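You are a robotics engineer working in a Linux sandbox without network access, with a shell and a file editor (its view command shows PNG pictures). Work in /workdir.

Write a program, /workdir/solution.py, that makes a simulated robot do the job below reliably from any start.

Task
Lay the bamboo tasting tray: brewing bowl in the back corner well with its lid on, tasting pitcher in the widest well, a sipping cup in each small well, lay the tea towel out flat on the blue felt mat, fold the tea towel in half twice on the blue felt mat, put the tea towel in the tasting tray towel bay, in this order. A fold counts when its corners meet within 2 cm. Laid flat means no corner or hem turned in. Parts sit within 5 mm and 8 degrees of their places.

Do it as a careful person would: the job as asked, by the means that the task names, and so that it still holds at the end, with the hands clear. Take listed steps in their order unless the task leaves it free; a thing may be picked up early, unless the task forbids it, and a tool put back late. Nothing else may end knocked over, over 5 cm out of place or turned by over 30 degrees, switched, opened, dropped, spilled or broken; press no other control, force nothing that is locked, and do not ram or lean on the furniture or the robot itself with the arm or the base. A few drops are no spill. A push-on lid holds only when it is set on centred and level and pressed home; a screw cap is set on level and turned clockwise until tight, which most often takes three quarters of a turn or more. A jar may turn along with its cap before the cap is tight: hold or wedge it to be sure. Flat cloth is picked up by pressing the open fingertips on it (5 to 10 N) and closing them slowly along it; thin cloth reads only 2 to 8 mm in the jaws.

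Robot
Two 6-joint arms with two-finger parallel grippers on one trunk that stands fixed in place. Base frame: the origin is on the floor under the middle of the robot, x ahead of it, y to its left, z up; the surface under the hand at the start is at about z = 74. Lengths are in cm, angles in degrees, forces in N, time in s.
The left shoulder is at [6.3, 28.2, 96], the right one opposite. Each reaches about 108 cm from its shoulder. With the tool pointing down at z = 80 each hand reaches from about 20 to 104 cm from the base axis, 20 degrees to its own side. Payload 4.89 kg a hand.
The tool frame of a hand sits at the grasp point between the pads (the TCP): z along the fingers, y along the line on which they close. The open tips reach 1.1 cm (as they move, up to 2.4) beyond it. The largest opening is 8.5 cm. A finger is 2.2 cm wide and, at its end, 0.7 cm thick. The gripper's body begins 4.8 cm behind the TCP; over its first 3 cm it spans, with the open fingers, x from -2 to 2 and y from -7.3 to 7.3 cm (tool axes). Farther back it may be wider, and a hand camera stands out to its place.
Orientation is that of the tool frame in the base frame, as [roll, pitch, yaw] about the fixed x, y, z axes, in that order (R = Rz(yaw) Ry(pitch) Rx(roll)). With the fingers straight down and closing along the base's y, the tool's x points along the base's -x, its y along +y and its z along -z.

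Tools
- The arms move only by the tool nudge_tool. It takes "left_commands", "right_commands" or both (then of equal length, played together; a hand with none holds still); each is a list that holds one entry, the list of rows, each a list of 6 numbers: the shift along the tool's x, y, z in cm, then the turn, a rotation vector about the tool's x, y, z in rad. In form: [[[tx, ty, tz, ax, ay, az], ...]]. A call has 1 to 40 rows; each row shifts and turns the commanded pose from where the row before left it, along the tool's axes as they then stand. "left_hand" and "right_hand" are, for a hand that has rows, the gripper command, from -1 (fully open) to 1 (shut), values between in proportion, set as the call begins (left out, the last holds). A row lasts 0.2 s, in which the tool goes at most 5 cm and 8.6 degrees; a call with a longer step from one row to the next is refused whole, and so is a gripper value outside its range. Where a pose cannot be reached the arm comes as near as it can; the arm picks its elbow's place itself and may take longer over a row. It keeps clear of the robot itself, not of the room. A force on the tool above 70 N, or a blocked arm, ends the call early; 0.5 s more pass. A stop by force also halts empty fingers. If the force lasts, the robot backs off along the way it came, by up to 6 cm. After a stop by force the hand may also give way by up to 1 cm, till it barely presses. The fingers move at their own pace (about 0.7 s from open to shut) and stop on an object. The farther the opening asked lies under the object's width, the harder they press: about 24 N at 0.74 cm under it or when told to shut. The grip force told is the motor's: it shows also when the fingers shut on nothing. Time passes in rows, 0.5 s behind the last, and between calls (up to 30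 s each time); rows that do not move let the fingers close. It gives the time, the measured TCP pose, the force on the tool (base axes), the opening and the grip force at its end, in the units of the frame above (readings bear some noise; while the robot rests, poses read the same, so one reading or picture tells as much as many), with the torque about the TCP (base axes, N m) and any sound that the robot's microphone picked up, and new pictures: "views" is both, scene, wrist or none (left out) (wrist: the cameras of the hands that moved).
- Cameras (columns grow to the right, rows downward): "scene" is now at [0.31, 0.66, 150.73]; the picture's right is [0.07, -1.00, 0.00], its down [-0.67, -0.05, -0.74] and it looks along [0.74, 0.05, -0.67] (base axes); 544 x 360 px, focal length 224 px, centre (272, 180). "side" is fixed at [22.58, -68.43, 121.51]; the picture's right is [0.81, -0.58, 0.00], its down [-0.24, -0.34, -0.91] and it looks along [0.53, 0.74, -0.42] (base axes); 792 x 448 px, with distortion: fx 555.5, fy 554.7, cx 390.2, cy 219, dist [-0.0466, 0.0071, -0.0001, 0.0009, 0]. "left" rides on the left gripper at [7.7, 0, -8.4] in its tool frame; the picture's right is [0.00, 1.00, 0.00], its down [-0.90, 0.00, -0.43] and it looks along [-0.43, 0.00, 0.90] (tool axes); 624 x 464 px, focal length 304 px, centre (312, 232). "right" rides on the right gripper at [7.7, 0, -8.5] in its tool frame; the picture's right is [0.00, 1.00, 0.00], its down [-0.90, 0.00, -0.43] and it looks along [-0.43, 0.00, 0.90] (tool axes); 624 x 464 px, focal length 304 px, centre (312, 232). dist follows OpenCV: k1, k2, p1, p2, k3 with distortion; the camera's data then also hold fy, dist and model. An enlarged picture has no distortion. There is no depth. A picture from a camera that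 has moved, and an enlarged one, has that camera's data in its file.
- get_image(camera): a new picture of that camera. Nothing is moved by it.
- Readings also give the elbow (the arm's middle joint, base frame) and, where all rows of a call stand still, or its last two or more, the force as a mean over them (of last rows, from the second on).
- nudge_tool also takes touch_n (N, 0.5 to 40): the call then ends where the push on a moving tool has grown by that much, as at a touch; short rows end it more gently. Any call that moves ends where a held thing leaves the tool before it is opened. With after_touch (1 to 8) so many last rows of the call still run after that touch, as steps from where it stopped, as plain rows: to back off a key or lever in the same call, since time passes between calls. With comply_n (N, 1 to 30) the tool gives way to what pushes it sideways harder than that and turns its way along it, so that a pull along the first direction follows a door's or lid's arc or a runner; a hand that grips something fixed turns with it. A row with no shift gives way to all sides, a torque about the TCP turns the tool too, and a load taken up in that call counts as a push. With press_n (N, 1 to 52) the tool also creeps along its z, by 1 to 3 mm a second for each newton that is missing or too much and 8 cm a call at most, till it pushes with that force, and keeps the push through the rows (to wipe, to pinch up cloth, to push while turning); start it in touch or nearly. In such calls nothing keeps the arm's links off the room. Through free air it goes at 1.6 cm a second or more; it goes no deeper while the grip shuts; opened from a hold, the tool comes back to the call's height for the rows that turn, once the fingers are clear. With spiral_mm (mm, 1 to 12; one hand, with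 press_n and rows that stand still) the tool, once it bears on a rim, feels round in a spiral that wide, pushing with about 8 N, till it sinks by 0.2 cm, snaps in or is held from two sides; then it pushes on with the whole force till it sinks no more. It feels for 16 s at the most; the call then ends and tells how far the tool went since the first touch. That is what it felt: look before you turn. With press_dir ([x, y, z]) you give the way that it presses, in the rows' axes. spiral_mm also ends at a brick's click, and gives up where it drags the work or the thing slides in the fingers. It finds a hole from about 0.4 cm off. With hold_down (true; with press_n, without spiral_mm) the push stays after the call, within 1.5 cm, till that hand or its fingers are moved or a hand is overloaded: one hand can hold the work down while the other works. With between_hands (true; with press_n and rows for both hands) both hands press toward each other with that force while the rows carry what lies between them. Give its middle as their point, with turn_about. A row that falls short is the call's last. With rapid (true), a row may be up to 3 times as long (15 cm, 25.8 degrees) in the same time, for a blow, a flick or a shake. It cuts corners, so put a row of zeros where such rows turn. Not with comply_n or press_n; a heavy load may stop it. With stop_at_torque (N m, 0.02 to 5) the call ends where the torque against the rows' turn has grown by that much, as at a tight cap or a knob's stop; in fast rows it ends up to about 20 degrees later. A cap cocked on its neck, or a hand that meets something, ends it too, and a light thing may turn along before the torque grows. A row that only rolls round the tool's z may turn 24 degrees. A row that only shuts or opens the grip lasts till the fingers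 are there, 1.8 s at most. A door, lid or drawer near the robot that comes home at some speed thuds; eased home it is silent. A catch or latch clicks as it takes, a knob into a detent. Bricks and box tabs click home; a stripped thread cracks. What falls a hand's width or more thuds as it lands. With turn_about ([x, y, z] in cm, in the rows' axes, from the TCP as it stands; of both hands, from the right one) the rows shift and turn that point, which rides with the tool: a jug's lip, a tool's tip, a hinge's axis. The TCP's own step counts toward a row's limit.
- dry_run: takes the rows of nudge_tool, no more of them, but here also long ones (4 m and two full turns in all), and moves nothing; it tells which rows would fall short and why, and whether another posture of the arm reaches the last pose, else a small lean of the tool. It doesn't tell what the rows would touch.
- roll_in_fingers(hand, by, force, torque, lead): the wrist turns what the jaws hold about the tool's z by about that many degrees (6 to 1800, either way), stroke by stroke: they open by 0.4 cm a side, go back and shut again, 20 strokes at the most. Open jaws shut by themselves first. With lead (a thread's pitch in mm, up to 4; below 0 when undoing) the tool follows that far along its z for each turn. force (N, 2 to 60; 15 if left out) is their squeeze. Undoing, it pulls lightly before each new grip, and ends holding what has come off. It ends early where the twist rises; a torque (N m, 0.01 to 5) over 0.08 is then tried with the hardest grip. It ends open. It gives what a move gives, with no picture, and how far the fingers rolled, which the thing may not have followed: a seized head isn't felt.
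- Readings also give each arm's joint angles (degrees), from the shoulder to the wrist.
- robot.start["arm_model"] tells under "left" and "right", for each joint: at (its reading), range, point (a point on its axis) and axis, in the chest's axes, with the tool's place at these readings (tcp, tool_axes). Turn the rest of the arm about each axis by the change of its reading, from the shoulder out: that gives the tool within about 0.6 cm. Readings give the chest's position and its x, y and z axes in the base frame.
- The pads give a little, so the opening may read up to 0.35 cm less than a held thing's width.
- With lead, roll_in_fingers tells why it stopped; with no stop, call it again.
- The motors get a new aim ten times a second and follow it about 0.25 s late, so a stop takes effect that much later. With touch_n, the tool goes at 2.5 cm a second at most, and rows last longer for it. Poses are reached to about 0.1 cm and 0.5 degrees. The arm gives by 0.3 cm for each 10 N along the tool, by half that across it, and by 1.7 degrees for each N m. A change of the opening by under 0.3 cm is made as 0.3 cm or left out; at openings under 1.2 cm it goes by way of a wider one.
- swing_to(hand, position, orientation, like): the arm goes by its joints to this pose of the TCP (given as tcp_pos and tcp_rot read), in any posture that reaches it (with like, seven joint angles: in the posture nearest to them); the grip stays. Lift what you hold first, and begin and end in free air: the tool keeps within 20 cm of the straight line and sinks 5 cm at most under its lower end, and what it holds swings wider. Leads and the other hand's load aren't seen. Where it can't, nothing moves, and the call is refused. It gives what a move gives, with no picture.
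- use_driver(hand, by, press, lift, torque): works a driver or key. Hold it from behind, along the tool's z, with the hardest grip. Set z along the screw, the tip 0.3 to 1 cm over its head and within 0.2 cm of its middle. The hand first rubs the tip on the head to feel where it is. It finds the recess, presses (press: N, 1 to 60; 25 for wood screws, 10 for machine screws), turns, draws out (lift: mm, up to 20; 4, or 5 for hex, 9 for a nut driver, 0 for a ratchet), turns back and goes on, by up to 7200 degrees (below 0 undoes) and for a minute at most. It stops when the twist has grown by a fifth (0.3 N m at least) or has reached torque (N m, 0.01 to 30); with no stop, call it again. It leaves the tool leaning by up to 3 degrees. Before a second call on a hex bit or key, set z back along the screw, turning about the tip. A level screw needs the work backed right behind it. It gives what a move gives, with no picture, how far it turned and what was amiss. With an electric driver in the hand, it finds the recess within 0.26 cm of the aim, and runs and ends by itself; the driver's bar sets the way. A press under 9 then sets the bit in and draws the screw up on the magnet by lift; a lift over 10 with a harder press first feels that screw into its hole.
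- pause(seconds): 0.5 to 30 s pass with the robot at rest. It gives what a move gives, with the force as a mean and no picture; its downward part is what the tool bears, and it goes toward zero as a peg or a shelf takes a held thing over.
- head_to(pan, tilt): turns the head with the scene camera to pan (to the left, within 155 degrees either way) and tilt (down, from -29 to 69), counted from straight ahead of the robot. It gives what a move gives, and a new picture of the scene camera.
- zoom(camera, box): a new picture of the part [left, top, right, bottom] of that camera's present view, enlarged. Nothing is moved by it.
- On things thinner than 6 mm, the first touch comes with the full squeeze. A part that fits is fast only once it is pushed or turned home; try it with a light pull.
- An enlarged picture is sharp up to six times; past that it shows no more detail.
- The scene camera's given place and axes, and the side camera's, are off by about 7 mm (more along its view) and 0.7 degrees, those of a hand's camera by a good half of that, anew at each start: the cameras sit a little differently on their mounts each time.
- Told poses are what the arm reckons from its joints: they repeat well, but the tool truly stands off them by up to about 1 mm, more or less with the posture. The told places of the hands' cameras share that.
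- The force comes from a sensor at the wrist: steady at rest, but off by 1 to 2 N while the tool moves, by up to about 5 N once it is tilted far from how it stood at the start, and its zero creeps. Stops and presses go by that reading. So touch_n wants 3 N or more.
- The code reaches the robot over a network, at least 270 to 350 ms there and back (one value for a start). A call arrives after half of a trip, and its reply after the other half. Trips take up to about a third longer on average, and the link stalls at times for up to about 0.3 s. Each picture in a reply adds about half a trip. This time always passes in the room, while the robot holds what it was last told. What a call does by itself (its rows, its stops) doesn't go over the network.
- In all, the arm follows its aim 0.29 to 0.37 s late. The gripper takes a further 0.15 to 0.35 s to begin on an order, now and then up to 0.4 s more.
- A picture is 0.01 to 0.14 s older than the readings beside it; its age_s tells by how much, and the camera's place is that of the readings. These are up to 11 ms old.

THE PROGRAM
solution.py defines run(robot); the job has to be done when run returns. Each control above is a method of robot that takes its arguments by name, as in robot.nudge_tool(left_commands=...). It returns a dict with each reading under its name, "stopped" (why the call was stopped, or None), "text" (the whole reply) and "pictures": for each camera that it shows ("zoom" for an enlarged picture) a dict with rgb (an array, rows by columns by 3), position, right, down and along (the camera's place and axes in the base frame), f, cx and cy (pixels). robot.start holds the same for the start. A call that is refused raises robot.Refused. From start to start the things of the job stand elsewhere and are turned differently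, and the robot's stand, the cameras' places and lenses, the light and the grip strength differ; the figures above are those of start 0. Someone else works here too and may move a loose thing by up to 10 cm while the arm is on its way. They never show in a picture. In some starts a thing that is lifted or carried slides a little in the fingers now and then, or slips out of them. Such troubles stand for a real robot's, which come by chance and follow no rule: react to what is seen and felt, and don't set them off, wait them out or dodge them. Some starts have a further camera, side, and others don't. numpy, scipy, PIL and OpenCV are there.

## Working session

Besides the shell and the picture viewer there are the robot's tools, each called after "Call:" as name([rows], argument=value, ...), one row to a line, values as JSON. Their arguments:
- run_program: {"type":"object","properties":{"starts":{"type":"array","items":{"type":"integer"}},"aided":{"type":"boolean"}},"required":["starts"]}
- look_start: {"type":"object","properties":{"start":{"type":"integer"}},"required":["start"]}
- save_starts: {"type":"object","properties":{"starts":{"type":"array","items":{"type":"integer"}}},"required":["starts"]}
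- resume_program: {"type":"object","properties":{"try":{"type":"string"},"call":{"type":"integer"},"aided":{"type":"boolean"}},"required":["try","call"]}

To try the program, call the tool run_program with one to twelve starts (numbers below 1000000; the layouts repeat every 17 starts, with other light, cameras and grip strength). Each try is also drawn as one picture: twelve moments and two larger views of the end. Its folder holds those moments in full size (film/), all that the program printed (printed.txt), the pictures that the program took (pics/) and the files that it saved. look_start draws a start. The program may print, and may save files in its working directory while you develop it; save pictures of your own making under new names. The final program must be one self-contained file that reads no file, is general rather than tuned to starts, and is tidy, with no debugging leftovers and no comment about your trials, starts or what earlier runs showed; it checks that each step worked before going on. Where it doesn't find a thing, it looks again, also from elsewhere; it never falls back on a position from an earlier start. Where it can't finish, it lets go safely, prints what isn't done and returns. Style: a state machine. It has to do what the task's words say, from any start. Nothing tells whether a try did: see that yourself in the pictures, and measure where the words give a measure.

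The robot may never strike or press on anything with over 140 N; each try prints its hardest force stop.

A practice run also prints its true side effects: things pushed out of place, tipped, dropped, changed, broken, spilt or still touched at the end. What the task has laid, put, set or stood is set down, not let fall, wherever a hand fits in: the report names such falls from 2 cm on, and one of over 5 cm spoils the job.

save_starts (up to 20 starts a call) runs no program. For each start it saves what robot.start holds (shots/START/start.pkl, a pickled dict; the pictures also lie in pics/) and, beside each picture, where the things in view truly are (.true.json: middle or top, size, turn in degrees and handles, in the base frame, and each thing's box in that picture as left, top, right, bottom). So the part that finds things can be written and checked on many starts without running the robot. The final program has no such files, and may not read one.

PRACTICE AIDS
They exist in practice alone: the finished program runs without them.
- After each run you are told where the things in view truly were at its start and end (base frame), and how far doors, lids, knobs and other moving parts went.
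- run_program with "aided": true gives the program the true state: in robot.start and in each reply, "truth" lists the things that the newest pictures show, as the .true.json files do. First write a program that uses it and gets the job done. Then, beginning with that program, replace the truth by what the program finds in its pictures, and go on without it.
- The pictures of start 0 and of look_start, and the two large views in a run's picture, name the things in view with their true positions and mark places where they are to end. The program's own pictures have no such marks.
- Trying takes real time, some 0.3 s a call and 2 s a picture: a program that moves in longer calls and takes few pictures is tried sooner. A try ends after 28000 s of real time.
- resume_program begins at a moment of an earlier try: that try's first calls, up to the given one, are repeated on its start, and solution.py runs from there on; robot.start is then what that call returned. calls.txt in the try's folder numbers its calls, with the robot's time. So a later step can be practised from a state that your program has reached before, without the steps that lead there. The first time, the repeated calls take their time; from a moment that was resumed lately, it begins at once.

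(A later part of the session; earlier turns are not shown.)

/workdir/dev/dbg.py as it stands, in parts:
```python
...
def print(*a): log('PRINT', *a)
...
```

```bash
cd /workdir; cat dev/dbg.py dev/tw.py dev/common.py dev/e14.py; cat tools/exp.sh tools/sub.py tools/mont.py
```

```text
# ---- development helpers
import pickle, time, builtins, re
_T0 = time.time()
def log(*a):
    with open('log.txt', 'a') as f: f.write(' '.join(str(x) for x in a) + '\n')
def print(*a): log('PRINT', *a)
np.set_printoptions(precision=2, suppress=True, linewidth=200)
class Spy:
    def __init__(s, robot):
        s._r = robot; s.start = robot.start; s.Refused = robot.Refused; s.n = 0; s.truth = {}; s.tw = None; s.seen = {}; s._note(robot.start)
    def _note(s, r):
        for t in r.get('truth') or []:
            s.truth[t['name']] = t
            if 'centre' in t and t['name'] != 'tea towel':
                old = s.seen.setdefault(t['name'], [])
                key = [*t['centre'], t.get('tilt', 0) / 10]
                if s.n and old and 'shirt' not in t['name'] and min(np.linalg.norm(np.array(o) - key) for o in old) > 0.25: log('      MOVED', t['name'], t['centre'], t['yaw'], t.get('tilt'))
                old.append(key)
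            if t['name'] == 'tea towel':
                if s.tw is None or t['own_corners'] != s.tw['own_corners']: log('      tw', t['own_corners'], t['top_z'], t['lies_open'])
                s.tw = t
    def __getattr__(s, name):
        f = getattr(s._r, name)
        def g(**k):
            r = f(**k); s.n += 1; s.last = r
            if name == 'nudge_tool':
                hs = [h for h in ('left', 'right') if h + '_commands' in k]
                o = {a: b for a, b in k.items() if a in ('press_n', 'touch_n', 'spiral_mm')}
                log(f"  [{s.n} t={r['time_s']} {time.time()-_T0:.0f}s n={len(k[hs[0]+'_commands'][0])} {o or ''}]", *[f"{h[0]} {r[h+'_tcp_pos']} F{r[h+'_ft_force']} w={r[h+'_grip_width']} g={r[h+'_finger_force']}" for h in hs], (r['stopped'] or '')[:90])
                for l in r['text'].split('\n'):
                    if l.split(':')[0] not in r and not l.startswith('stopped'): log('      >', l[:200])
            elif name == 'dry_run': log(f"  [{s.n} dry]", r['text'][:200])
            elif name != 'get_image': log(f"  [{s.n} {name}]")
            else: log(f"  [{s.n} pic {k['camera']}]")
            s._note(r)
            return r
        return g
def which(robot):
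    return int(np.argmin(np.linalg.norm(np.array([[70.15, 30.19, 101.57], [63.51, 34.08, 103.96], [52.51, 30.75, 98.34], [56.02, 32.42, 102.75], [63.52, 26.09, 102.34], [67.89, 40.35, 104.45], [52.42, 29.17, 98.96], [69.75, 31.92, 101.77], [66.79, 31.86, 104.71], [67.82, 31.49, 98.75], [56.86, 23.07, 106.98], [53.35, 32.15, 99.97], [59.67, 20.04, 105.21], [66.89, 32.83, 103.63], [65.36, 34.39, 104.49], [56.09, 25.23, 99.61], [64.35, 37.31, 106.19]]) - robot.start['left_tcp_pos'], axis=1)))

def setup(robot, cal=True):
    r=Spy(robot); j=Job(r)
    for h in HANDS: j.body.gains.setdefault(h,np.ones(3))
    if cal:
        j.find_mat(); j.calibrate_cameras()
    else:
        j.mat=Rect(np.array([81,-5.5]),0.,np.array([36.,35.])); j.body.walls=j.mat.centre+(TABLE_BACK,TABLE_LEFT)+WALL_GAP
    log('CAL',{h:e.round(5).tolist() for h,e in j.body.camera_error.items()})
    return r,j,j.body,Cloth(j.body,j.mat)
def own(r): return np.array(r.tw['own_corners']) if r.tw else np.zeros((4,3))
def snap(r,c,t,name,marks=(),at=None,half=(22,24)):
    P=Patch(c.mat.centre if at is None else at,half,0.1); ims=[P.seen(v,v.rgb,MAT_Z) for v in c.views]; cl=[P.seen(v,v.clear,MAT_Z)[...,None] for v in c.views]
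    im=np.clip(255*sum(i*k for i,k in zip(ims,cl))/np.maximum(sum(cl),1e-3),0,255).astype(np.uint8)[::-1,::-1,::-1].copy()
    def px(p): q=(np.asarray(p)[:2]-P.low)/P.step; return int(im.shape[1]-1-q[1]),int(im.shape[0]-1-q[0])
    for k,p in enumerate(own(r)): cv2.circle(im,px(p),4,(0,255,255),1)
    for k in t.corners: cv2.putText(im,'%.2f'%k.score,px(k.point),0,.5,(255,255,255),1); cv2.circle(im,px(k.point),2,(255,255,255),-1)
    for p in marks: cv2.drawMarker(im,px(p),(0,255,0),0,10,2)
    if r.tw: cv2.putText(im,'%d%% z%.1f'%(100*r.tw['lies_open'],r.tw['top_z']),(5,im.shape[0]-8),0,.7,(0,255,255),2)
    cv2.imwrite('v_%03d_%s.png'%(r.n,name),im)
    log('LOOK',r.n,name,'area %.0f'%t.area,t.box.centre,round(t.box.yaw,1),t.box.size,t.sides,t.bluntness(),t.whole,'own',own(r).tolist(),r.tw and r.tw['lies_open'],r.tw and r.tw['top_z'])
def jaw(r,h,name):
    p=r.zoom(camera=h,box=[192,150,432,330])['pictures']['zoom']
    cv2.imwrite('j_%03d_%s_%s.png'%(r.n,name,h[0]),p['rgb'][...,::-1])
def true_tray(r):
    t=r.truth['bamboo tasting tray']; return Rect(np.array(t['centre'][:2]),t['yaw']+90,TRAY_SIZE)
import traceback
def isflat(t):
    return t.area>.95*TOWEL_SIZE.prod() and t.bluntness().max()<1.2
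def hover(c,P): c.body.travel_both({h:raised(p.pose,5) for h,p in P.items()},opening=next(iter(P.values())).opening)
G_={}
def dev_hook(name,pinches):
    r,c=G_['r'],G_['c']; r.get_image(camera='left')
    log(name,{h:c.tips(h) for h in pinches},own(r).tolist())
def spread(r,c):
    b=c.body; near=np.array([77.4,-31.9])
    for it in range(5):
        t=c.look(near); near=t.centre
        if isflat(t) or it==4: snap(r,c,t,f'it{it}',at=near); break
        P,turns=c.plan_spread(t); snap(r,c,t,f'it{it}',[p.point for p in P.values()],at=near)
        log('PLAN',{h:(p.point,round(p.yaw)) for h,p in P.items()},turns)
        try:
            hover(c,P); c.take(P); log('PINCH',[(b.opening(h),b.squeeze(h)) for h in HANDS])
            c.carry(c.lift_stations(P,turns),step=2.5); span=c.stretch(turns)
            near=c.mat.centre; c.carry(c.lay_stations(span,turns))
        except Trouble as e:
            log('TROUBLE',e,[(b.opening(h),b.squeeze(h)) for h in HANDS])
            if b.position('left')[2]>85: b.move(as_paths(c.lay_stations(22,turns)),step=2.5); near=c.mat.centre
        c.release(HANDS)
    return t
def gaps(r):
    O=own(r); return {f'{a}{b}':(round(dist(O[a,:2],O[b,:2]),1),round(dist(O[a],O[b]),1)) for a,b in combinations(range(4),2) if dist(O[a],O[b])<9}
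def run(robot):
    try: run2(robot)
    except Exception: log('CRASH',traceback.format_exc()[-700:])
def scene(r,name):
    p=r.zoom(camera='scene',box=[215,130,355,235])['pictures']['zoom']
    cv2.imwrite('s_%03d_%s.png'%(r.n,name),p['rgb'][...,::-1])
def let_out(c,hands):
    b=c.body; b.hold(hands,rows=2,opening=2.6)
    b.move({h:[(b.position(h)-3*b.rotation(h)[:,2],b.rotation(h)),(b.position(h)-3*b.rotation(h)[:,2]+5*UP,b.rotation(h))] for h in hands},step=1.5)
def lay(r,c,S,name,hands=HANDS):
    S=[{h:s[h] for h in hands} for s in S]
    c.carry(S[:6],step=2.2); scene(r,name+'hang'); log('HANG',own(r).tolist(),r.tw['top_z'],[c.tips(h) for h in hands])
    c.carry(S[6:],step=1.2); scene(r,name+'laid'); log('LAID',own(r).tolist(),gaps(r),[c.tips(h) for h in hands])
    let_out(c,hands)
def tips(c): return {h:c.tips(h) for h in HANDS}
def run2(robot):
    global FOLD_HEIGHT,FOLD_LEAN
    v=which(robot); r,j,b,c=setup(robot); G_.update(r=r,c=c); r.head_to(pan=-4,tilt=44)
    op=[4.,5.5][v//6]; FOLD_LEAN,FOLD_HEIGHT=[(0,1.),(15,1.3),(28,1.6)][v%3]; mode=['both','tent6','tent9','one'][v%4]
    log("VARIANT",op,FOLD_LEAN,mode)
    t=spread(r,c)
    if not isflat(t): return
    T={'left':180,'right':180}; P=c.plan_fold(t,1,T,op); hover(c,P); c.take(P); log('GRAB',[(b.opening(h),b.squeeze(h)) for h in HANDS],{h:p.point for h,p in P.items()})
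    lay(r,c,c.drape_stations(tips(c),T,14.8-op/2,c.mat.centre+(0,5),162,1),'f0')
    t=c.look(c.mat.centre); snap(r,c,t,'fold0'); log('GAPS0',gaps(r))
    T={'left':180,'right':0}; P=c.plan_fold(t,1,T,op); hands=HANDS; A,B=P['left'].point,P['right'].point; u=unit(B-A)
    if mode=='both': hover(c,P); c.take(P); E=tips(c)
    else:
        j.park('right'); hover(c,{'left':P['left']}); c.take({'left':P['left']})
        if mode=='one': hands=['left']; E={'left':c.tips('left'),'right':lifted(B,c.tips('left')[2])}
        else:
            h=float(mode[4:]); pos,rot=by_tips(lifted(A,MAT_Z+h),tool_down(P['left'].yaw,12)); c.carry([{'left':(pos,rot)}],step=1.); scene(r,'tent')
            s=np.sqrt(12.8**2-h*h)*.76; rot=tool_down(P['right'].yaw,22); pose=by_tips(lifted(A+s*u,MAT_Z+.95),rot,7.)
            b.travel('right',(pose[0]-5*rot[:,2],rot),opening=7.); r.get_image(camera='right'); log('TENT',own(r).tolist())
            b.move({'right':[pose]},step=.5,touch_n=4); b.hold(['right'],rows=2,opening=0.); scene(r,'tent2'); E=tips(c)
    log('GRAB',[(b.opening(h),b.squeeze(h)) for h in HANDS],E)
    lay(r,c,c.drape_stations(E,T,13.7-op/2,c.mat.centre+(-8,0),90,-1),'f1',hands)
    t=c.look(c.mat.centre); snap(r,c,t,'fold1'); log('GAPS1',gaps(r))
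    a,e=t.quad[2],t.quad[3]; u=unit(a-e); hands=HANDS if v%2==0 else ['left']; ends={'left':a-2*u,'right':e+2*u}
    at=ends if len(hands)==2 else {'left':(a+e)/2}
    P={h:c.pinch_on_rim(h,t,p,outward(-u),heading(u)+T[h],4.5,1.2,splay(dist(a,e)-4)*(len(hands)-1)) for h,p in at.items()}
    if len(hands)==1: j.park('right')
    hover(c,P); c.take(P); log('GRAB',[(b.opening(h),b.squeeze(h)) for h in hands])
    bay=bay_of(true_tray(r)); E=tips(c); goal=bay.at(-5.5,0)
    if len(hands)==1: E['right']=E['left']-lifted(14.8*u,0); goal=bay.at(-5.5,-7.25)
    lay(r,c,c.drape_stations(E,T,12.5,goal,bay.yaw+90,-1,BAY_Z+.5),'bay',hands)
    t=c.look(bay.centre,BAY_Z+.5); snap(r,c,t,'bay',at=bay.centre); log('GAPS2',gaps(r),bay.local(own(r)).tolist())
#!/bin/bash
# exp.sh file... : all src, plus helpers and the experiment
cd /workdir; cat src/p*.py dev/dbg.py "$@" > solution.py; python3 -m py_compile solution.py && date
def sub(f,a,b):
    f='/workdir/'+f; s=open(f).read(); assert s.count(a)==1,(f,a[:60],s.count(a)); open(f,'w').write(s.replace(a,b))
def between(f,a,b,new):
    """replace from the start of a up to (not including) b"""
    f='/workdir/'+f; s=open(f).read(); assert s.count(a)==1,(f,a[:60],s.count(a)); i=s.index(a); j=s.index(b,i+len(a)) if b else len(s); open(f,'w').write(s[:i]+new+s[j:])
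import sys,cv2,numpy as np
out=sys.argv[1]; cols=int(sys.argv[2]); w=int(sys.argv[3])
ims=[]
for f in sys.argv[4:]:
    im=cv2.imread(f); h=int(im.shape[0]*w/im.shape[1])
    im=cv2.resize(im,(w,h),interpolation=cv2.INTER_AREA if w<im.shape[1] else cv2.INTER_CUBIC)
    cv2.putText(im,f[-28:],(3,12),0,0.4,(0,255,255),1)
    ims.append(im)
H=max(i.shape[0] for i in ims)
ims=[cv2.copyMakeBorder(i,0,H-i.shape[0],0,0,0) for i in ims]
while len(ims)%cols: ims.append(ims[0]*0)
cv2.imwrite(out,np.vstack([np.hstack(ims[i:i+cols]) for i in range(0,len(ims),cols)]))
```

```bash
cd /workdir; cat src/p8_job.py src/p4_serve.py src/p2_mat.py
```

```text
# ---------------------------------------------------------------- the job

class Job:
    """A state machine: each state is a method that does one step, checks it and gives the next state."""

    def __init__(self, robot):
        self.robot = robot
        self.body = Body(robot)
        self.mat = self.table = None
        self.visits = Counter()
        self.to_do = ["lay the tea things in the tray", "lay the towel out flat", "fold the towel twice",
                      "put the towel in the bay"]
        self.fallback = self.find_mat
        self.bowl_offset = np.zeros(2)
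        self.thing = self.grip = self.turn_by = self.target = None

    def run(self):
        state = self.find_mat
        while state is not None:
            self.visits[state.__name__] += 1
            if self.visits[state.__name__] > MOST_VISITS.get(state.__name__, 12):
                break
            try:
                state = state()
            except (Trouble, self.robot.Refused) as trouble:
                print(f"{state.__name__}: {trouble}")
                self.let_go()
                state = self.fallback
        self.let_go()
        print("Not done: " + "; ".join(self.to_do) if self.to_do else "Done.")

    def let_go(self):
        """Set down whatever the hands hold, open them and lift them clear."""
        body = self.body
        for hand in HANDS:
            if body.squeeze(hand) > 2 and body.opening(hand) > 1.2:
                body.shift([hand], (TABLE_Z + 2 - body.position(hand)[2]) * UP, step=0.3, touch_n=4)
                body.hold([hand], opening=min(body.opening(hand) + 1.8, MAX_OPENING))
            if body.position(hand)[2] < TABLE_Z + 14:
                body.shift([hand], (TABLE_Z + 15 - body.position(hand)[2]) * UP)
            if body.opening(hand) < MAX_OPENING - 0.3:
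                body.hold([hand], opening=MAX_OPENING)

    def park(self, hand):
        place = self.mat.centre + (-17, 34 * SIDE[hand])
        self.body.travel(hand, (lifted(place, TABLE_Z + 28), tool_down()), opening=MAX_OPENING)

    # ---- finding the work place

    def find_mat(self):
        """Find the mat with the head's camera, turning the head if it isn't in the picture."""
        pan = (0, 30, -30)[(self.visits["find_mat"] - 1) % 3]
        view = View.of(self.robot.head_to(pan=pan, tilt=45)["pictures"]["scene"], self.body.gains["scene"])
        view = replace(view, clear=(view.hsv[..., 0] > 211).astype(np.float32) + (view.hsv[..., 0] < 190))
        self.mat = rough_place([view], BLUE, MAT_Z, Rect(np.array([82.0, 0.0]), 0.0, np.array([70.0, 150.0])), 6.0)
        if self.mat is None:
            return self.find_mat
        return self.calibrate_cameras

    def calibrate_cameras(self):
        """Each hand looks at the mat from several sides, which shows how its camera is really mounted."""
        body = self.body
        for hand, other in (("right", "left"), ("left", "right")):
            self.park(other)
            body.camera_error[hand], views = np.zeros(6), []
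            for x, y, z, yaw, lean in ((-4, 3, 29, 80, 0), (-11, 8, 26, 0, 0), (0, 0, 14, 0, 0),
                                       (-1, 3, 16, -90, -15), (-4, 3, 29, -90, 0)):
                place = lifted(self.mat.centre + (x, y * SIDE[hand]), TABLE_Z + z)
                body.travel(hand, (place, tool_down(yaw * SIDE[hand], lean)), opening=MAX_OPENING, settle=1)
                views.append(body.look(hand))
            result = calibrate(views, self.mat.centre)
            if result is None:
                raise Trouble("the mat's outline is not clear")
            body.camera_error[hand], self.mat = result
        body.walls = self.mat.centre + (TABLE_BACK, TABLE_LEFT) + WALL_GAP
        self.table = Table(body, self.mat)
        self.fallback = self.inspect_tray
        return self.inspect_tray

    # ---- the tea things

    def survey(self):
        """Look over the table's left part, and from further places if something is missing."""
        body, table, views = self.body, self.table, []
        area = Rect(self.mat.centre + (5, 25), 0.0, np.array([58.0, 80.0]))
        for places in (((-1, 8), (5, 24), (9, 41), (-5, 41)), ((-12, -5), (-8, 20), (10, 30), (-8, 48))):
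            for place in sorted(places, key=lambda place: place[1], reverse=body.position("left")[1] > 22):
                body.travel("left", (lifted(self.mat.centre + place, TABLE_Z + 23), tool_down(-110, -25)), settle=1)
                views.append(body.look("left"))
            table.tray = find_tray(views, area, table.tray)
            if table.tray is None:
                continue
            table.things = find_things(views, area, table.tray, self.mat)
            lid = self.seated(LID, lifted(table.tray.at(*WELLS[0][1]), WELL_Z + LID_SEAT), 1.5)
            if lid is not None:
                table.things = [thing for thing in table.things if thing.kind is not BOWL]
                table.things.append(Thing(BOWL, lifted(table.tray.at(*WELLS[0][1] + self.bowl_offset), WELL_Z)))
            if len(table.things) + (self.grip is not None) >= sum(kind.count for kind in KINDS):
                break
        if table.tray is None:
            raise Trouble("the tray is not to be seen")
        return views

    def seated(self, kind, goal, within=0.35):
        return next((thing for thing in self.table.things if thing.kind is kind
                     and dist(thing.foot[:2], goal[:2]) < within and abs(thing.foot[2] - goal[2]) < 0.5), None)

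    def goal(self, kind, well):
        if kind is LID:
            return lifted(self.table.tray.at(*well + self.bowl_offset), WELL_Z + LID_SEAT)
        return lifted(self.table.tray.at(*well), WELL_Z)

    def inspect_tray(self):
        """See which things sit in their places, and choose the next one."""
        self.grip = None
        views, table, done = self.survey(), self.table, []
        for kind, well, _ in (WELLS[0], (LID, *WELLS[0][1:]), *WELLS[1:]):
            goal = self.goal(kind, well)
            thing = self.seated(kind, goal)
            if thing is None:
                break
            done.append(thing)
            if kind is BOWL:
                self.bowl_offset = table.tray.local(thing.foot) - well
        else:
            self.to_do.pop(0)
            return self.after_tray()
        spare = [thing for thing in table.things if thing.kind is kind and not any(thing is d for d in done)]
        if not spare:
            raise Trouble(f"the {kind.name} is not to be seen")
        self.thing, self.target = min(spare, key=lambda thing: dist(thing.foot, goal)), goal
        self.turn_by = wrap(table.tray.yaw - spout_heading(views, self.thing)) if kind is PITCHER else None
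        return self.take_thing

    def ignored(self):
        """The things that the held one may come close to."""
        return [self.thing] + [thing for thing in self.table.things if thing.kind is BOWL and self.thing.kind is LID
                               and thing.foot[2] > TABLE_Z + 1]

    def take_thing(self):
        """Come down on the thing, looking again on the way, and grip it."""
        body, table, thing = self.body, self.table, self.thing
        kind = thing.kind
        grip = table.plan_grip(thing, self.target, self.ignored(), self.turn_by)
        if grip is None:
            self.target, self.turn_by = table.free_spot(thing), None
            grip = table.plan_grip(thing, self.target, self.ignored(), None)
        if grip is None:
            raise Trouble(f"no way to take the {kind.name}")
        body.travel("left", raised(grip.pose(thing.foot), HOVER), opening=MAX_OPENING, settle=1)
        for height in (kind.bite + 1.5, 0.0):
            view = body.look("left")
            seen = locate([view], kind, thing.foot, 1.0)
            if seen.score < LEAST_SCORE or dist(seen.foot, thing.foot) > 0.7 or self.neighbour_moved(view):
                self.let_go()
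                return self.inspect_tray
            thing.foot = seen.foot
            if height:
                body.go({"left": [raised(grip.pose(thing.foot), height)]}, step=2.5, opening=grip.opening, settle=1)
        if body.move({"left": [grip.pose(thing.foot)]}, step=0.3, touch_n=5):
            if body.position("left")[2] > grip.pose(thing.foot)[0][2] + 0.4:
                raise Trouble(f"the fingers met something beside the {kind.name}")
            body.shift(["left"], 0.12 * UP)
        body.hold(["left"], opening=max(kind.grip_width - 1.2, 0.0))
        if abs(body.opening("left") - kind.grip_width) > 0.55 or body.squeeze("left") < 5:
            body.hold(["left"], opening=grip.opening)
            raise Trouble(f"the {kind.name} is not in the fingers")
        self.grip = grip
        return self.carry_thing

    def neighbour_moved(self, view):
        """Whether a thing that this picture should show is gone from its place."""
        for thing in self.table.things:
            rim = lifted(thing.foot[:2] + thing.kind.radius * direction(np.arange(0, 360, 30)).T, thing.top)
            if (thing is not self.thing and thing.foot[2] < TABLE_Z + 1 and dist(thing.foot, self.thing.foot) < 18
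                    and view.sample(view.clear, rim[None]).min() > 0.9
                    and locate([view], thing.kind, thing.foot, 0.8).score < 0.7 * LEAST_SCORE):
                return True
        return False

    def carry_thing(self):
        """Lift the thing and carry it low to its place; it goes back if it slides or the tray has moved."""
        body, table, grip, thing = self.body, self.table, self.grip, self.thing
        foot = body.position("left") - grip.pose(np.zeros(3))[0]
        cost, release = table.best_release(grip, self.target, self.ignored(), self.turn_by)
        if cost == np.inf:
            raise Trouble(f"no room to set the {thing.kind.name} down")
        path = table.carry_path(grip, foot, release, self.target, self.ignored())
        gripped = body.look("left")
        body.go({"left": path[:1]}, step=1.2, settle=2)
        if sameness(gripped, body.look("left"), thing) < LEAST_SAMENESS:
            print(f"The {thing.kind.name} has slid in the fingers.")
            self.target = foot
            return self.set_thing_down
        body.go({"left": path[1:]}, step=2.5, settle=1)
        if body.opening("left") < thing.kind.grip_width - 0.8:
            raise Trouble(f"the {thing.kind.name} has left the fingers")
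        if table.tray.outside(self.target) < 0 and fit_tray([body.look("left")], table.tray, 0.45)[1] < 0.2:
            print("The tray is no longer where it was.")
            body.go({"left": path[-2::-1]}, step=2.5)
            self.target = foot
        else:
            self.grip = release
        return self.set_thing_down

    def set_thing_down(self):
        """Lower the thing till it touches; if it meets the edge of its seat, feel round for the lowest spot."""
        body = self.body
        position, rotation = self.grip.pose(self.target)

        def height_at(offset, rise):
            for stop, rise in ((0.7, rise), (-1.3, 0.0)):
                z = body.position("left")[2] + rise
                body.go({"left": [raised(body.pose("left"), rise), (lifted(position[:2] + offset, z), rotation)]},
                        step=0.5)
                if body.shift(["left"], (position[2] + stop - z) * UP, step=0.13, touch_n=3.5):
                    break
            return body.position("left")[2] - position[2]

        offsets = [np.zeros(2), *(0.35 * direction(np.arange(0, 360, 60)).T)]
        heights = [height_at(offsets[0], 0.0)]
        if self.table.tray.outside(self.target) < 0:
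            while heights[-1] > max(0.27, heights[0] - 0.25) and len(heights) < len(offsets):
                heights.append(height_at(offsets[len(heights)], 0.9))
            if heights[-1] > max(0.27, heights[0] - 0.25):
                height_at(offsets[0], 0.9)
        body.hold(["left"], opening=self.grip.opening)
        body.shift(["left"], (HOVER - 2) * UP, step=2.0)
        body.hold(["left"], opening=MAX_OPENING)
        return self.inspect_tray


MOST_VISITS = {"find_mat": 6, "calibrate_cameras": 3, "inspect_tray": 20, "take_thing": 16, "carry_thing": 14,
               "set_thing_down": 14}


def run(robot):
    Job(robot).run()
# ---------------------------------------------------------------- taking and setting down tea things

@dataclass
class Grip:
    """How the tool stands to a thing's foot: its yaw, and its lean about the closing line."""
    kind: Kind
    yaw: float
    lean: float

    @property
    def opening(self):
        return min(self.kind.grip_width + 1.8, MAX_OPENING)

    def pose(self, foot):
        """The pads' lowest corner goes the thing's bite below its top; a steep lean stops short, to reach far."""
        rotation = tool_down(self.yaw, self.lean)
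        sine, cosine = np.sin(np.radians(self.lean)), np.cos(np.radians(self.lean))
        aside = 0.7 * sine
        depth = (self.kind.bite - (1.1 - abs(aside)) * abs(sine)) / cosine
        short = 0.09 * (self.kind.bite - 0.8) * max(abs(self.lean) - 30, 0) * unit(lifted(rotation[:, 2], 0.0))
        top = foot + self.kind.height * UP - short
        return top + rotation @ (-aside, 0, depth - tip_reach(self.kind.grip_width)), rotation


def raised(pose, by):
    return pose[0] + by * UP, pose[1]


class Table:
    """What is known of the things on the table, and the planning of grips among them."""

    def __init__(self, body, mat):
        self.body, self.mat = body, mat
        self.tray = None
        self.things = []

    def clearance(self, points, but):
        return min([tray_clearance(self.tray, points), points[:, 2].min() - TABLE_Z + 0.5]
                   + [thing.clearance(points) for thing in self.things if not any(thing is other for other in but)])

    def grip_cost(self, grip, foot, but):
        """Infinite where the arm cannot come down on the place; else lower the more room it has."""
        pose = grip.pose(foot)
        arm_room = min(self.body.room({"left": raised(pose, by)}) for by in (0.0, HOVER))
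        if arm_room < 0.8:
            return np.inf
        finger_room = min(self.clearance(gripper_points(*pose, opening), but)
                          for opening in (grip.opening, grip.kind.grip_width))
        if finger_room < 0.15:
            return np.inf
        return 60 * max(1.0 - finger_room, 0) + 10 * max(2.5 - arm_room, 0) + 0.02 * abs(grip.yaw + 60)

    def best_release(self, grip, goal, but, turn_by):
        """The cost and the grip for setting a held thing down, turned by the wanted angle if it can be."""
        wanted = grip.yaw + (turn_by or 0.0)
        options = [replace(grip, yaw=wrap(wanted + more)) for more in range(0, 360, 15)]
        return min(((self.grip_cost(option, goal, but)
                     + abs(wrap(option.yaw - wanted)) * (0.02 if turn_by is None else 2.0), option)
                    for option in options), key=lambda pair: pair[0])

    def plan_grip(self, thing, goal, but, turn_by):
        """The grip that suits both the thing's place and its goal best, with as little lean as may be."""
        best, least = None, np.inf
        for lean in sorted(range(-45, 46, 5), key=abs):
            lean_cost = abs(lean) * (1.0 if thing.kind is LID else 0.4)
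            if lean_cost > least:
                break
            grips = [Grip(thing.kind, yaw, lean) for yaw in range(-180, 180, 15 if lean < 45 else 5)]
            for cost, grip in sorted(((self.grip_cost(grip, thing.foot, [thing]) + lean_cost, grip)
                                      for grip in grips), key=lambda pair: pair[0])[:1 if turn_by is None else 8]:
                if cost < least:
                    cost += self.best_release(grip, goal, but, turn_by)[0]
                    best, least = (grip, cost) if cost < least else (best, least)
        return best

    def free_spot(self, thing):
        """The nearest level place for the thing that has room all round and lies within easy reach."""
        spots = Patch(self.mat.centre + (0, 20), 26.0, 1.0).points.reshape(-1, 2)
        good = ((np.abs(self.mat.outside(spots)) > 4) & (self.tray.outside(spots) > 7)
                & (spots[:, 0] > self.mat.centre[0] - 10) & (spots[:, 1] < self.mat.centre[1] + 45)
                & (np.linalg.norm(spots - self.body.arm["left"].base[:2], axis=1) < 93))
        for other in self.things:
            good &= np.linalg.norm(spots - other.foot[:2], axis=1) > 9
        spot = min(spots[good], key=lambda spot: dist(spot, thing.foot[:2]))
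        return lifted(spot, MAT_Z if self.mat.outside(spot) < 0 else TABLE_Z)

    def carry_path(self, grip, foot, release, goal, but):
        """The lowest way from foot to above goal that is clear even if the thing slides down the fingers."""
        along = lifted(goal - foot, 0.0)
        share = max(0.5, 1 - 9 / max(np.linalg.norm(along), 1))
        yaws = [np.degrees(self.body.arm["left"].blendable(*end)[3]) for end in (grip.pose(foot), release.pose(goal))]
        between = replace(grip, yaw=np.interp(share, (0, 1), yaws))
        outline = lifted(grip.kind.radius * direction(np.arange(0, 360, 30)).T, 0.9 - grip.kind.bite)
        offset = grip.pose(np.zeros(3))
        lowest = max(RIM_Z + 0.2 + grip.kind.bite, foot[2] + 1.5)
        for low, detour in product(lowest + np.arange(10), (0, -7, 7, -14, 14)):
            via, high = foot + share * along + detour * np.cross(UP, unit(along)), max(low, goal[2] + 1.5)
            path = [grip.pose(lifted(foot, low)), *(between.pose(lifted(via, z)) for z in sorted({low, high})),
                    release.pose(lifted(goal, high))]
            poses = [step["left"] for step in self.body.steps({"left": path[1:]}, 1.5, {"left": path[0]})]
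            points = np.vstack([np.vstack([gripper_points(position, rotation, grip.kind.grip_width),
                                           position - rotation @ offset[1].T @ offset[0] + outline])
                                for position, rotation in poses])
            at_ends = [self.clearance(np.vstack([gripper_points(*pose, grip.kind.grip_width), place + outline]), but)
                       for pose, place in ((path[0], lifted(foot, low)), (path[-1], lifted(goal, high)))]
            if (self.clearance(points, but) > max(min(1.2, min(at_ends) - 0.1), 0.1)
                    and self.body.is_free({"left": path[1:]}, {"left": path[0]})):
                return path
        raise Trouble(f"no way to carry the {grip.kind.name}")


# ---------------------------------------------------------------- the mat and the cameras

def largest(mask):
    """The largest connected part of a mask."""
    labels, count = ndimage.label(mask)
    return labels == 1 + np.argmax(np.bincount(labels.ravel(), minlength=2)[1:]) if count else labels > 0


def mat_outline(view):
    """Pixels on the mat's edge, where it borders on the bare table."""
    mat = ndimage.binary_fill_holes(largest(ndimage.binary_opening(view.coloured(BLUE) * view.clear > 0, iterations=2)))
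    if mat.sum() < 2000:
        return np.zeros((0, 2))
    light = cv2.GaussianBlur(view.rgb[..., 0], (0, 0), 0.8)
    dark, bright = ndimage.minimum_filter(light, 9), ndimage.maximum_filter(light, 9)
    rim = ndimage.binary_dilation(mat, iterations=3) & ~ndimage.binary_erosion(mat, iterations=3)
    hidden = (view.clear == 0) | (view.coloured(RED) + view.coloured(BAMBOO) > 0)
    rim &= (bright > 1.6 * dark) & ~ndimage.binary_dilation(hidden, iterations=5, border_value=1)
    level = light - (dark + bright) / 2
    points = []
    for step in np.eye(2, dtype=int):
        following = np.roll(level, -step[::-1], (0, 1))
        rows, columns = np.nonzero(rim & (level * following < 0))
        share = level[rows, columns] / (level - following)[rows, columns]
        points.append(np.column_stack([columns, rows]) + 0.5 + share[:, None] * step)
    return np.vstack(points)


def calibrate(views, near):
    """A camera's mounting error and the mat, from the mat's outline in views with different headings."""
    outlines = [mat_outline(view)[::3] for view in views]
    guess = rough_place(views, BLUE, MAT_Z, Rect(near, 0.0, np.full(2, 60.0)), 7.0)
    if guess is None or min(map(len, outlines)) < 50:
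        return None

    def misses(p):
        """The outline's distances from the rectangle, as angles of view."""
        mat = Rect(p[6:8], p[8], p[9:])
        moved = [view.shifted(p) for view in views]
        return np.concatenate([mat.outside(view.on_plane(pixels, MAT_Z)) / (view.position[2] - MAT_Z)
                               for view, pixels in zip(moved, outlines)])

    def cost(p, tolerance):
        fit = tolerance * np.tanh(misses(p) / tolerance)
        return np.r_[fit / 0.0007 * np.sqrt(8 * len(views) / len(fit)), p[:3] / 0.5, p[3:6] / 0.007]

    p = np.r_[np.zeros(6), guess.centre, guess.yaw, guess.size]
    for tolerance in (0.03, 0.01, 0.003):
        p = least_squares(cost, p, args=(tolerance,), x_scale="jac").x
    if np.percentile(np.abs(misses(p)), 60) > 0.003:
        return None
    return p[:6], Rect(p[6:8], p[8], p[9:])
```

```bash
cd /workdir; ls runs/022_start0; grep -E "VARIANT|GAPS|GRAB|LAID|HANG" runs/022_start{0,4,8}/log.txt | cut -c1-420; python3 -c "
import json
d=json.load(open('shots/0/pics/000_scene.true.json'))
for t in (d if isinstance(d,list) else d.get('things',d)):
    if 'towel' in str(t.get('name','')): print(json.dumps(t))
"
```

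```text
calls.txt
film
film.png
log.txt
pics
printed.txt
s_055_f0hang.png
s_057_f0laid.png
s_071_f1hang.png
s_073_f1laid.png
s_085_bayhang.png
s_087_baylaid.png
solution.py
v_027_it0.png
v_046_it1.png
v_062_fold0.png
v_078_fold1.png
v_092_bay.png
runs/022_start0/log.txt:VARIANT 4.0 0 both
runs/022_start0/log.txt:GRAB [(0.23, 23.9), (0.23, 23.3)] {'left': array([79.72,  5.57]), 'right': array([ 80.08, -18.22])}
runs/022_start0/log.txt:HANG [[62.1, -14.1, 76.1], [88.4, -20.3, 75.9], [88.2, -20.8, 75.8], [62.5, -14.5, 76.1]] 90.6 [array([ 64.26, -13.78,  89.28]), array([ 86.63, -21.06,  89.14])]
runs/022_start0/log.txt:LAID [[63.5, -7.9, 74.5], [89.8, -16.6, 74.5], [89.9, -17.3, 74.6], [64.2, -8.8, 74.8]] {'03': (1.1, 1.2), '12': (0.7, 0.7)} [array([69.76,  3.2 , 75.51]), array([92.05, -4.13, 75.51])]
runs/022_start0/log.txt:GAPS0 {'03': (1.2, 1.3), '12': (0.7, 0.7)}
runs/022_start0/log.txt:GRAB [(0.23, 23.9), (0.23, 23.7)] {'left': array([80.71, -1.2 , 74.91]), 'right': array([ 77.16, -11.7 ,  75.01])}
runs/022_start0/log.txt:HANG [[82.6, -9.2, 74.5], [86.8, -7.9, 74.5], [89.3, -12.4, 76.1], [86.6, -11.9, 76.0]] 89.3 [array([89.56, -0.04, 88.08]), array([ 89.63, -10.97,  88.11])]
runs/022_start0/log.txt:LAID [[83.2, -9.7, 74.5], [87.3, -7.6, 74.5], [85.0, -12.0, 74.6], [84.0, -12.3, 74.5]] {'01': (4.6, 4.6), '02': (2.9, 2.9), '03': (2.7, 2.7), '12': (5.0, 5.0), '13': (5.7, 5.7), '23': (1.0, 1.0)} [array([72.94, -0.27, 75.62]), array([ 72.91, -10.87,  75.55])]
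runs/022_start0/log.txt:GAPS1 {'01': (4.6, 4.6), '02': (3.0, 3.0), '03': (2.7, 2.7), '12': (5.0, 5.0), '13': (5.7, 5.7), '23': (1.0, 1.0)}
runs/022_start0/log.txt:GRAB [(0.32, 23.8), (0.29, 24.2)]
runs/022_start0/log.txt:HANG [[83.4, 18.6, 76.2], [82.9, 21.2, 75.7], [86.2, 16.0, 80.0], [84.9, 17.9, 77.1]] 91.3 [array([85.55, 27.76, 89.58]), array([85.52, 18.87, 89.48])]
runs/022_start0/log.txt:LAID [[80.7, 17.8, 75.2], [83.5, 21.9, 75.1], [77.0, 15.0, 74.7], [78.9, 17.1, 74.9]] {'01': (5.0, 5.0), '02': (4.6, 4.7), '03': (1.9, 2.0), '13': (6.6, 6.7), '23': (2.8, 2.8)} [array([68.2 , 27.93, 76.18]), array([67.93, 19.07, 76.07])]
runs/022_start0/log.txt:GAPS2 {'01': (5.0, 5.0), '02': (4.6, 4.7), '03': (1.9, 1.9), '13': (6.6, 6.7), '23': (2.9, 2.9)} [[7.218834187204508, -5.625914113909546], [9.94510762660581, -1.377687056228309], [3.5682644531502508, -8.490061564165389], [5.429579779785376, -6.257237062590488]]
runs/022_start4/log.txt:VARIANT 4.0 15 both
runs/022_start4/log.txt:GRAB [(0.25, 24.5), (0.25, 24.1)] {'left': array([79.39,  5.9 ]), 'right': array([ 80.45, -18.01])}
runs/022_start4/log.txt:HANG [[62.8, -12.7, 75.8], [88.7, -20.9, 76.0], [88.8, -21.1, 75.9], [63.0, -12.9, 76.1]] 90.5 [array([ 64.27, -13.64,  89.24]), array([ 86.75, -20.97,  89.2 ])]
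runs/022_start4/log.txt:LAID [[63.9, -8.1, 74.5], [90.3, -16.5, 74.5], [90.6, -17.2, 74.7], [64.3, -8.7, 74.7]] {'03': (0.7, 0.7), '12': (0.8, 0.8)} [array([69.8 ,  3.31, 75.67]), array([92.31, -3.93, 75.76])]
runs/022_start4/log.txt:GAPS0 {'03': (0.7, 0.7), '12': (0.7, 0.7)}
runs/022_start4/log.txt:GRAB [(0.31, 23.6), (0.25, 23.7)] {'left': array([81.16, -0.73, 75.01]), 'right': array([ 77.59, -11.65,  75.01])}
runs/022_start4/log.txt:HANG [[84.9, -8.6, 74.5], [85.7, -8.7, 74.5], [89.9, -12.3, 75.9], [87.7, -11.7, 75.7]] 89.6 [array([89.74,  0.2 , 88.09]), array([ 89.74, -11.04,  88.04])]
runs/022_start4/log.txt:LAID [[85.2, -8.6, 74.5], [85.7, -8.7, 74.5], [85.4, -12.1, 74.9], [84.8, -11.9, 74.8]] {'01': (0.5, 0.5), '02': (3.5, 3.5), '03': (3.3, 3.3), '12': (3.4, 3.4), '13': (3.3, 3.3), '23': (0.6, 0.6)} [array([72.99,  0.31, 75.86]), array([ 73.02, -10.93,  75.72])]
runs/022_start4/log.txt:GAPS1 {'01': (0.5, 0.5), '02': (3.5, 3.5), '03': (3.3, 3.3), '12': (3.4, 3.4), '13': (3.3, 3.3), '23': (0.6, 0.6)}
runs/022_start4/log.txt:GRAB [(0.31, 23.7), (0.71, 24.1)]
runs/022_start4/log.txt:HANG [[81.6, 24.6, 76.2], [85.3, 30.4, 74.1], [86.8, 22.2, 79.7], [81.6, 23.7, 77.9]] 91.2 [array([83.75, 33.69, 89.56]), array([84.04, 24.46, 89.63])]
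runs/022_start4/log.txt:LAID [[79.7, 24.8, 74.9], [82.1, 29.2, 76.5], [76.6, 21.5, 74.7], [78.5, 24.3, 74.9]] {'01': (5.0, 5.3), '02': (4.5, 4.5), '03': (1.3, 1.3), '13': (6.1, 6.3), '23': (3.4, 3.4)} [array([66.21, 33.03, 76.31]), array([66.58, 23.78, 76.41])]
runs/022_start4/log.txt:GAPS2 {'01': (4.9, 5.2), '02': (4.5, 4.5), '03': (1.3, 1.3), '13': (6.0, 6.2), '23': (3.4, 3.4)} [[7.72164108413793, -4.126167772394582], [10.270246904804505, 0.08745399170152852], [4.508361181260472, -7.315969061779845], [6.504922343363763, -4.583983789861128]]
runs/022_start8/log.txt:VARIANT 5.5 28 both
runs/022_start8/log.txt:GRAB [(0.25, 25.7), (0.25, 25.7)] {'left': array([78.92,  5.81]), 'right': array([ 80.55, -17.97])}
runs/022_start8/log.txt:HANG [[61.9, -11.6, 76.7], [88.1, -18.7, 75.4], [87.2, -18.9, 75.3], [61.6, -13.1, 76.5]] 90.5 [array([ 64.52, -13.13,  88.3 ]), array([ 86.95, -20.4 ,  88.39])]
runs/022_start8/log.txt:LAID [[63.4, -6.6, 74.5], [89.3, -16.3, 74.5], [89.2, -16.7, 74.6], [63.6, -7.0, 74.6]] {'03': (0.4, 0.5), '12': (0.4, 0.4)} [array([69.82,  3.25, 76.13]), array([92.32, -4.1 , 75.98])]
runs/022_start8/log.txt:GAPS0 {'03': (0.4, 0.4), '12': (0.4, 0.4)}
runs/022_start8/log.txt:GRAB [(0.65, 19.4), (0.4, 16.6)] {'left': array([80.86, -0.42, 75.06]), 'right': array([ 76.79, -10.84,  74.94])}
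runs/022_start8/log.txt:HANG [[85.9, -9.8, 74.5], [89.5, -12.0, 76.0], [89.6, -12.2, 76.6], [86.6, -12.1, 76.5]] 89.6 [array([88.93, -0.07, 87.29]), array([ 88.92, -10.92,  87.32])]
runs/022_start8/log.txt:LAID [[86.4, -9.5, 74.5], [84.2, -12.1, 74.5], [84.0, -12.4, 74.6], [83.2, -12.1, 74.5]] {'01': (3.4, 3.4), '02': (3.8, 3.8), '03': (4.1, 4.1), '12': (0.4, 0.4), '13': (1.0, 1.0), '23': (0.9, 0.9)} [array([73.04, -0.1 , 76.06]), array([ 73.08, -10.92,  75.96])]
runs/022_start8/log.txt:GAPS1 {'01': (3.4, 3.4), '02': (3.8, 3.8), '03': (4.1, 4.1), '12': (0.4, 0.4), '13': (1.0, 1.0), '23': (0.9, 0.9)}
runs/022_start8/log.txt:GRAB [(0.4, 26.1), (0.32, 25.4)]
runs/022_start8/log.txt:HANG [[82.0, 20.5, 75.4], [86.5, 23.2, 75.7], [87.2, 16.6, 81.4], [86.6, 18.3, 76.9]] 91.5 [array([85.99, 29.44, 89.7 ]), array([85.86, 20.91, 89.55])]
runs/022_start8/log.txt:LAID [[82.1, 20.9, 74.7], [82.0, 21.4, 76.3], [77.3, 16.3, 74.7], [80.5, 17.2, 74.7]] {'01': (0.5, 1.7), '02': (6.6, 6.6), '03': (4.0, 4.0), '12': (6.9, 7.1), '13': (4.5, 4.7), '23': (3.3, 3.3)} [array([68.54, 29.28, 76.72]), array([68.54, 20.8 , 76.64])]
runs/022_start8/log.txt:GAPS2 {'01': (0.6, 1.5), '02': (6.6, 6.6), '03': (3.9, 3.9), '12': (6.9, 7.1), '13': (4.5, 4.7), '23': (3.3, 3.3)} [[8.099999999999994, -4.349999999999997], [8.0, -3.7499999999999996], [3.4000000000000057, -8.95], [6.5, -7.949999999999999]]
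{"name": "tea towel", "centre": [77.4, -31.9, 75.4], "corners": [[79.9, -23.4, 74.9], [66.9, -22.2, 74.7], [73.8, -42.5, 74.9], [85.7, -37.3, 75.5]], "top_z": 78.1, "own_corners": [[80.0, -33.5, 74.1], [85.5, -37.3, 74.1], [72.6, -39.1, 74.1], [66.9, -22.2, 74.7]], "lies_open": 0.37, "box": [334, 178, 379, 213]}
{"name": "tasting tray towel bay", "top": [73.6, 23.5, 74.6], "size": [20.2, 19.8], "yaw": -91.0}
```

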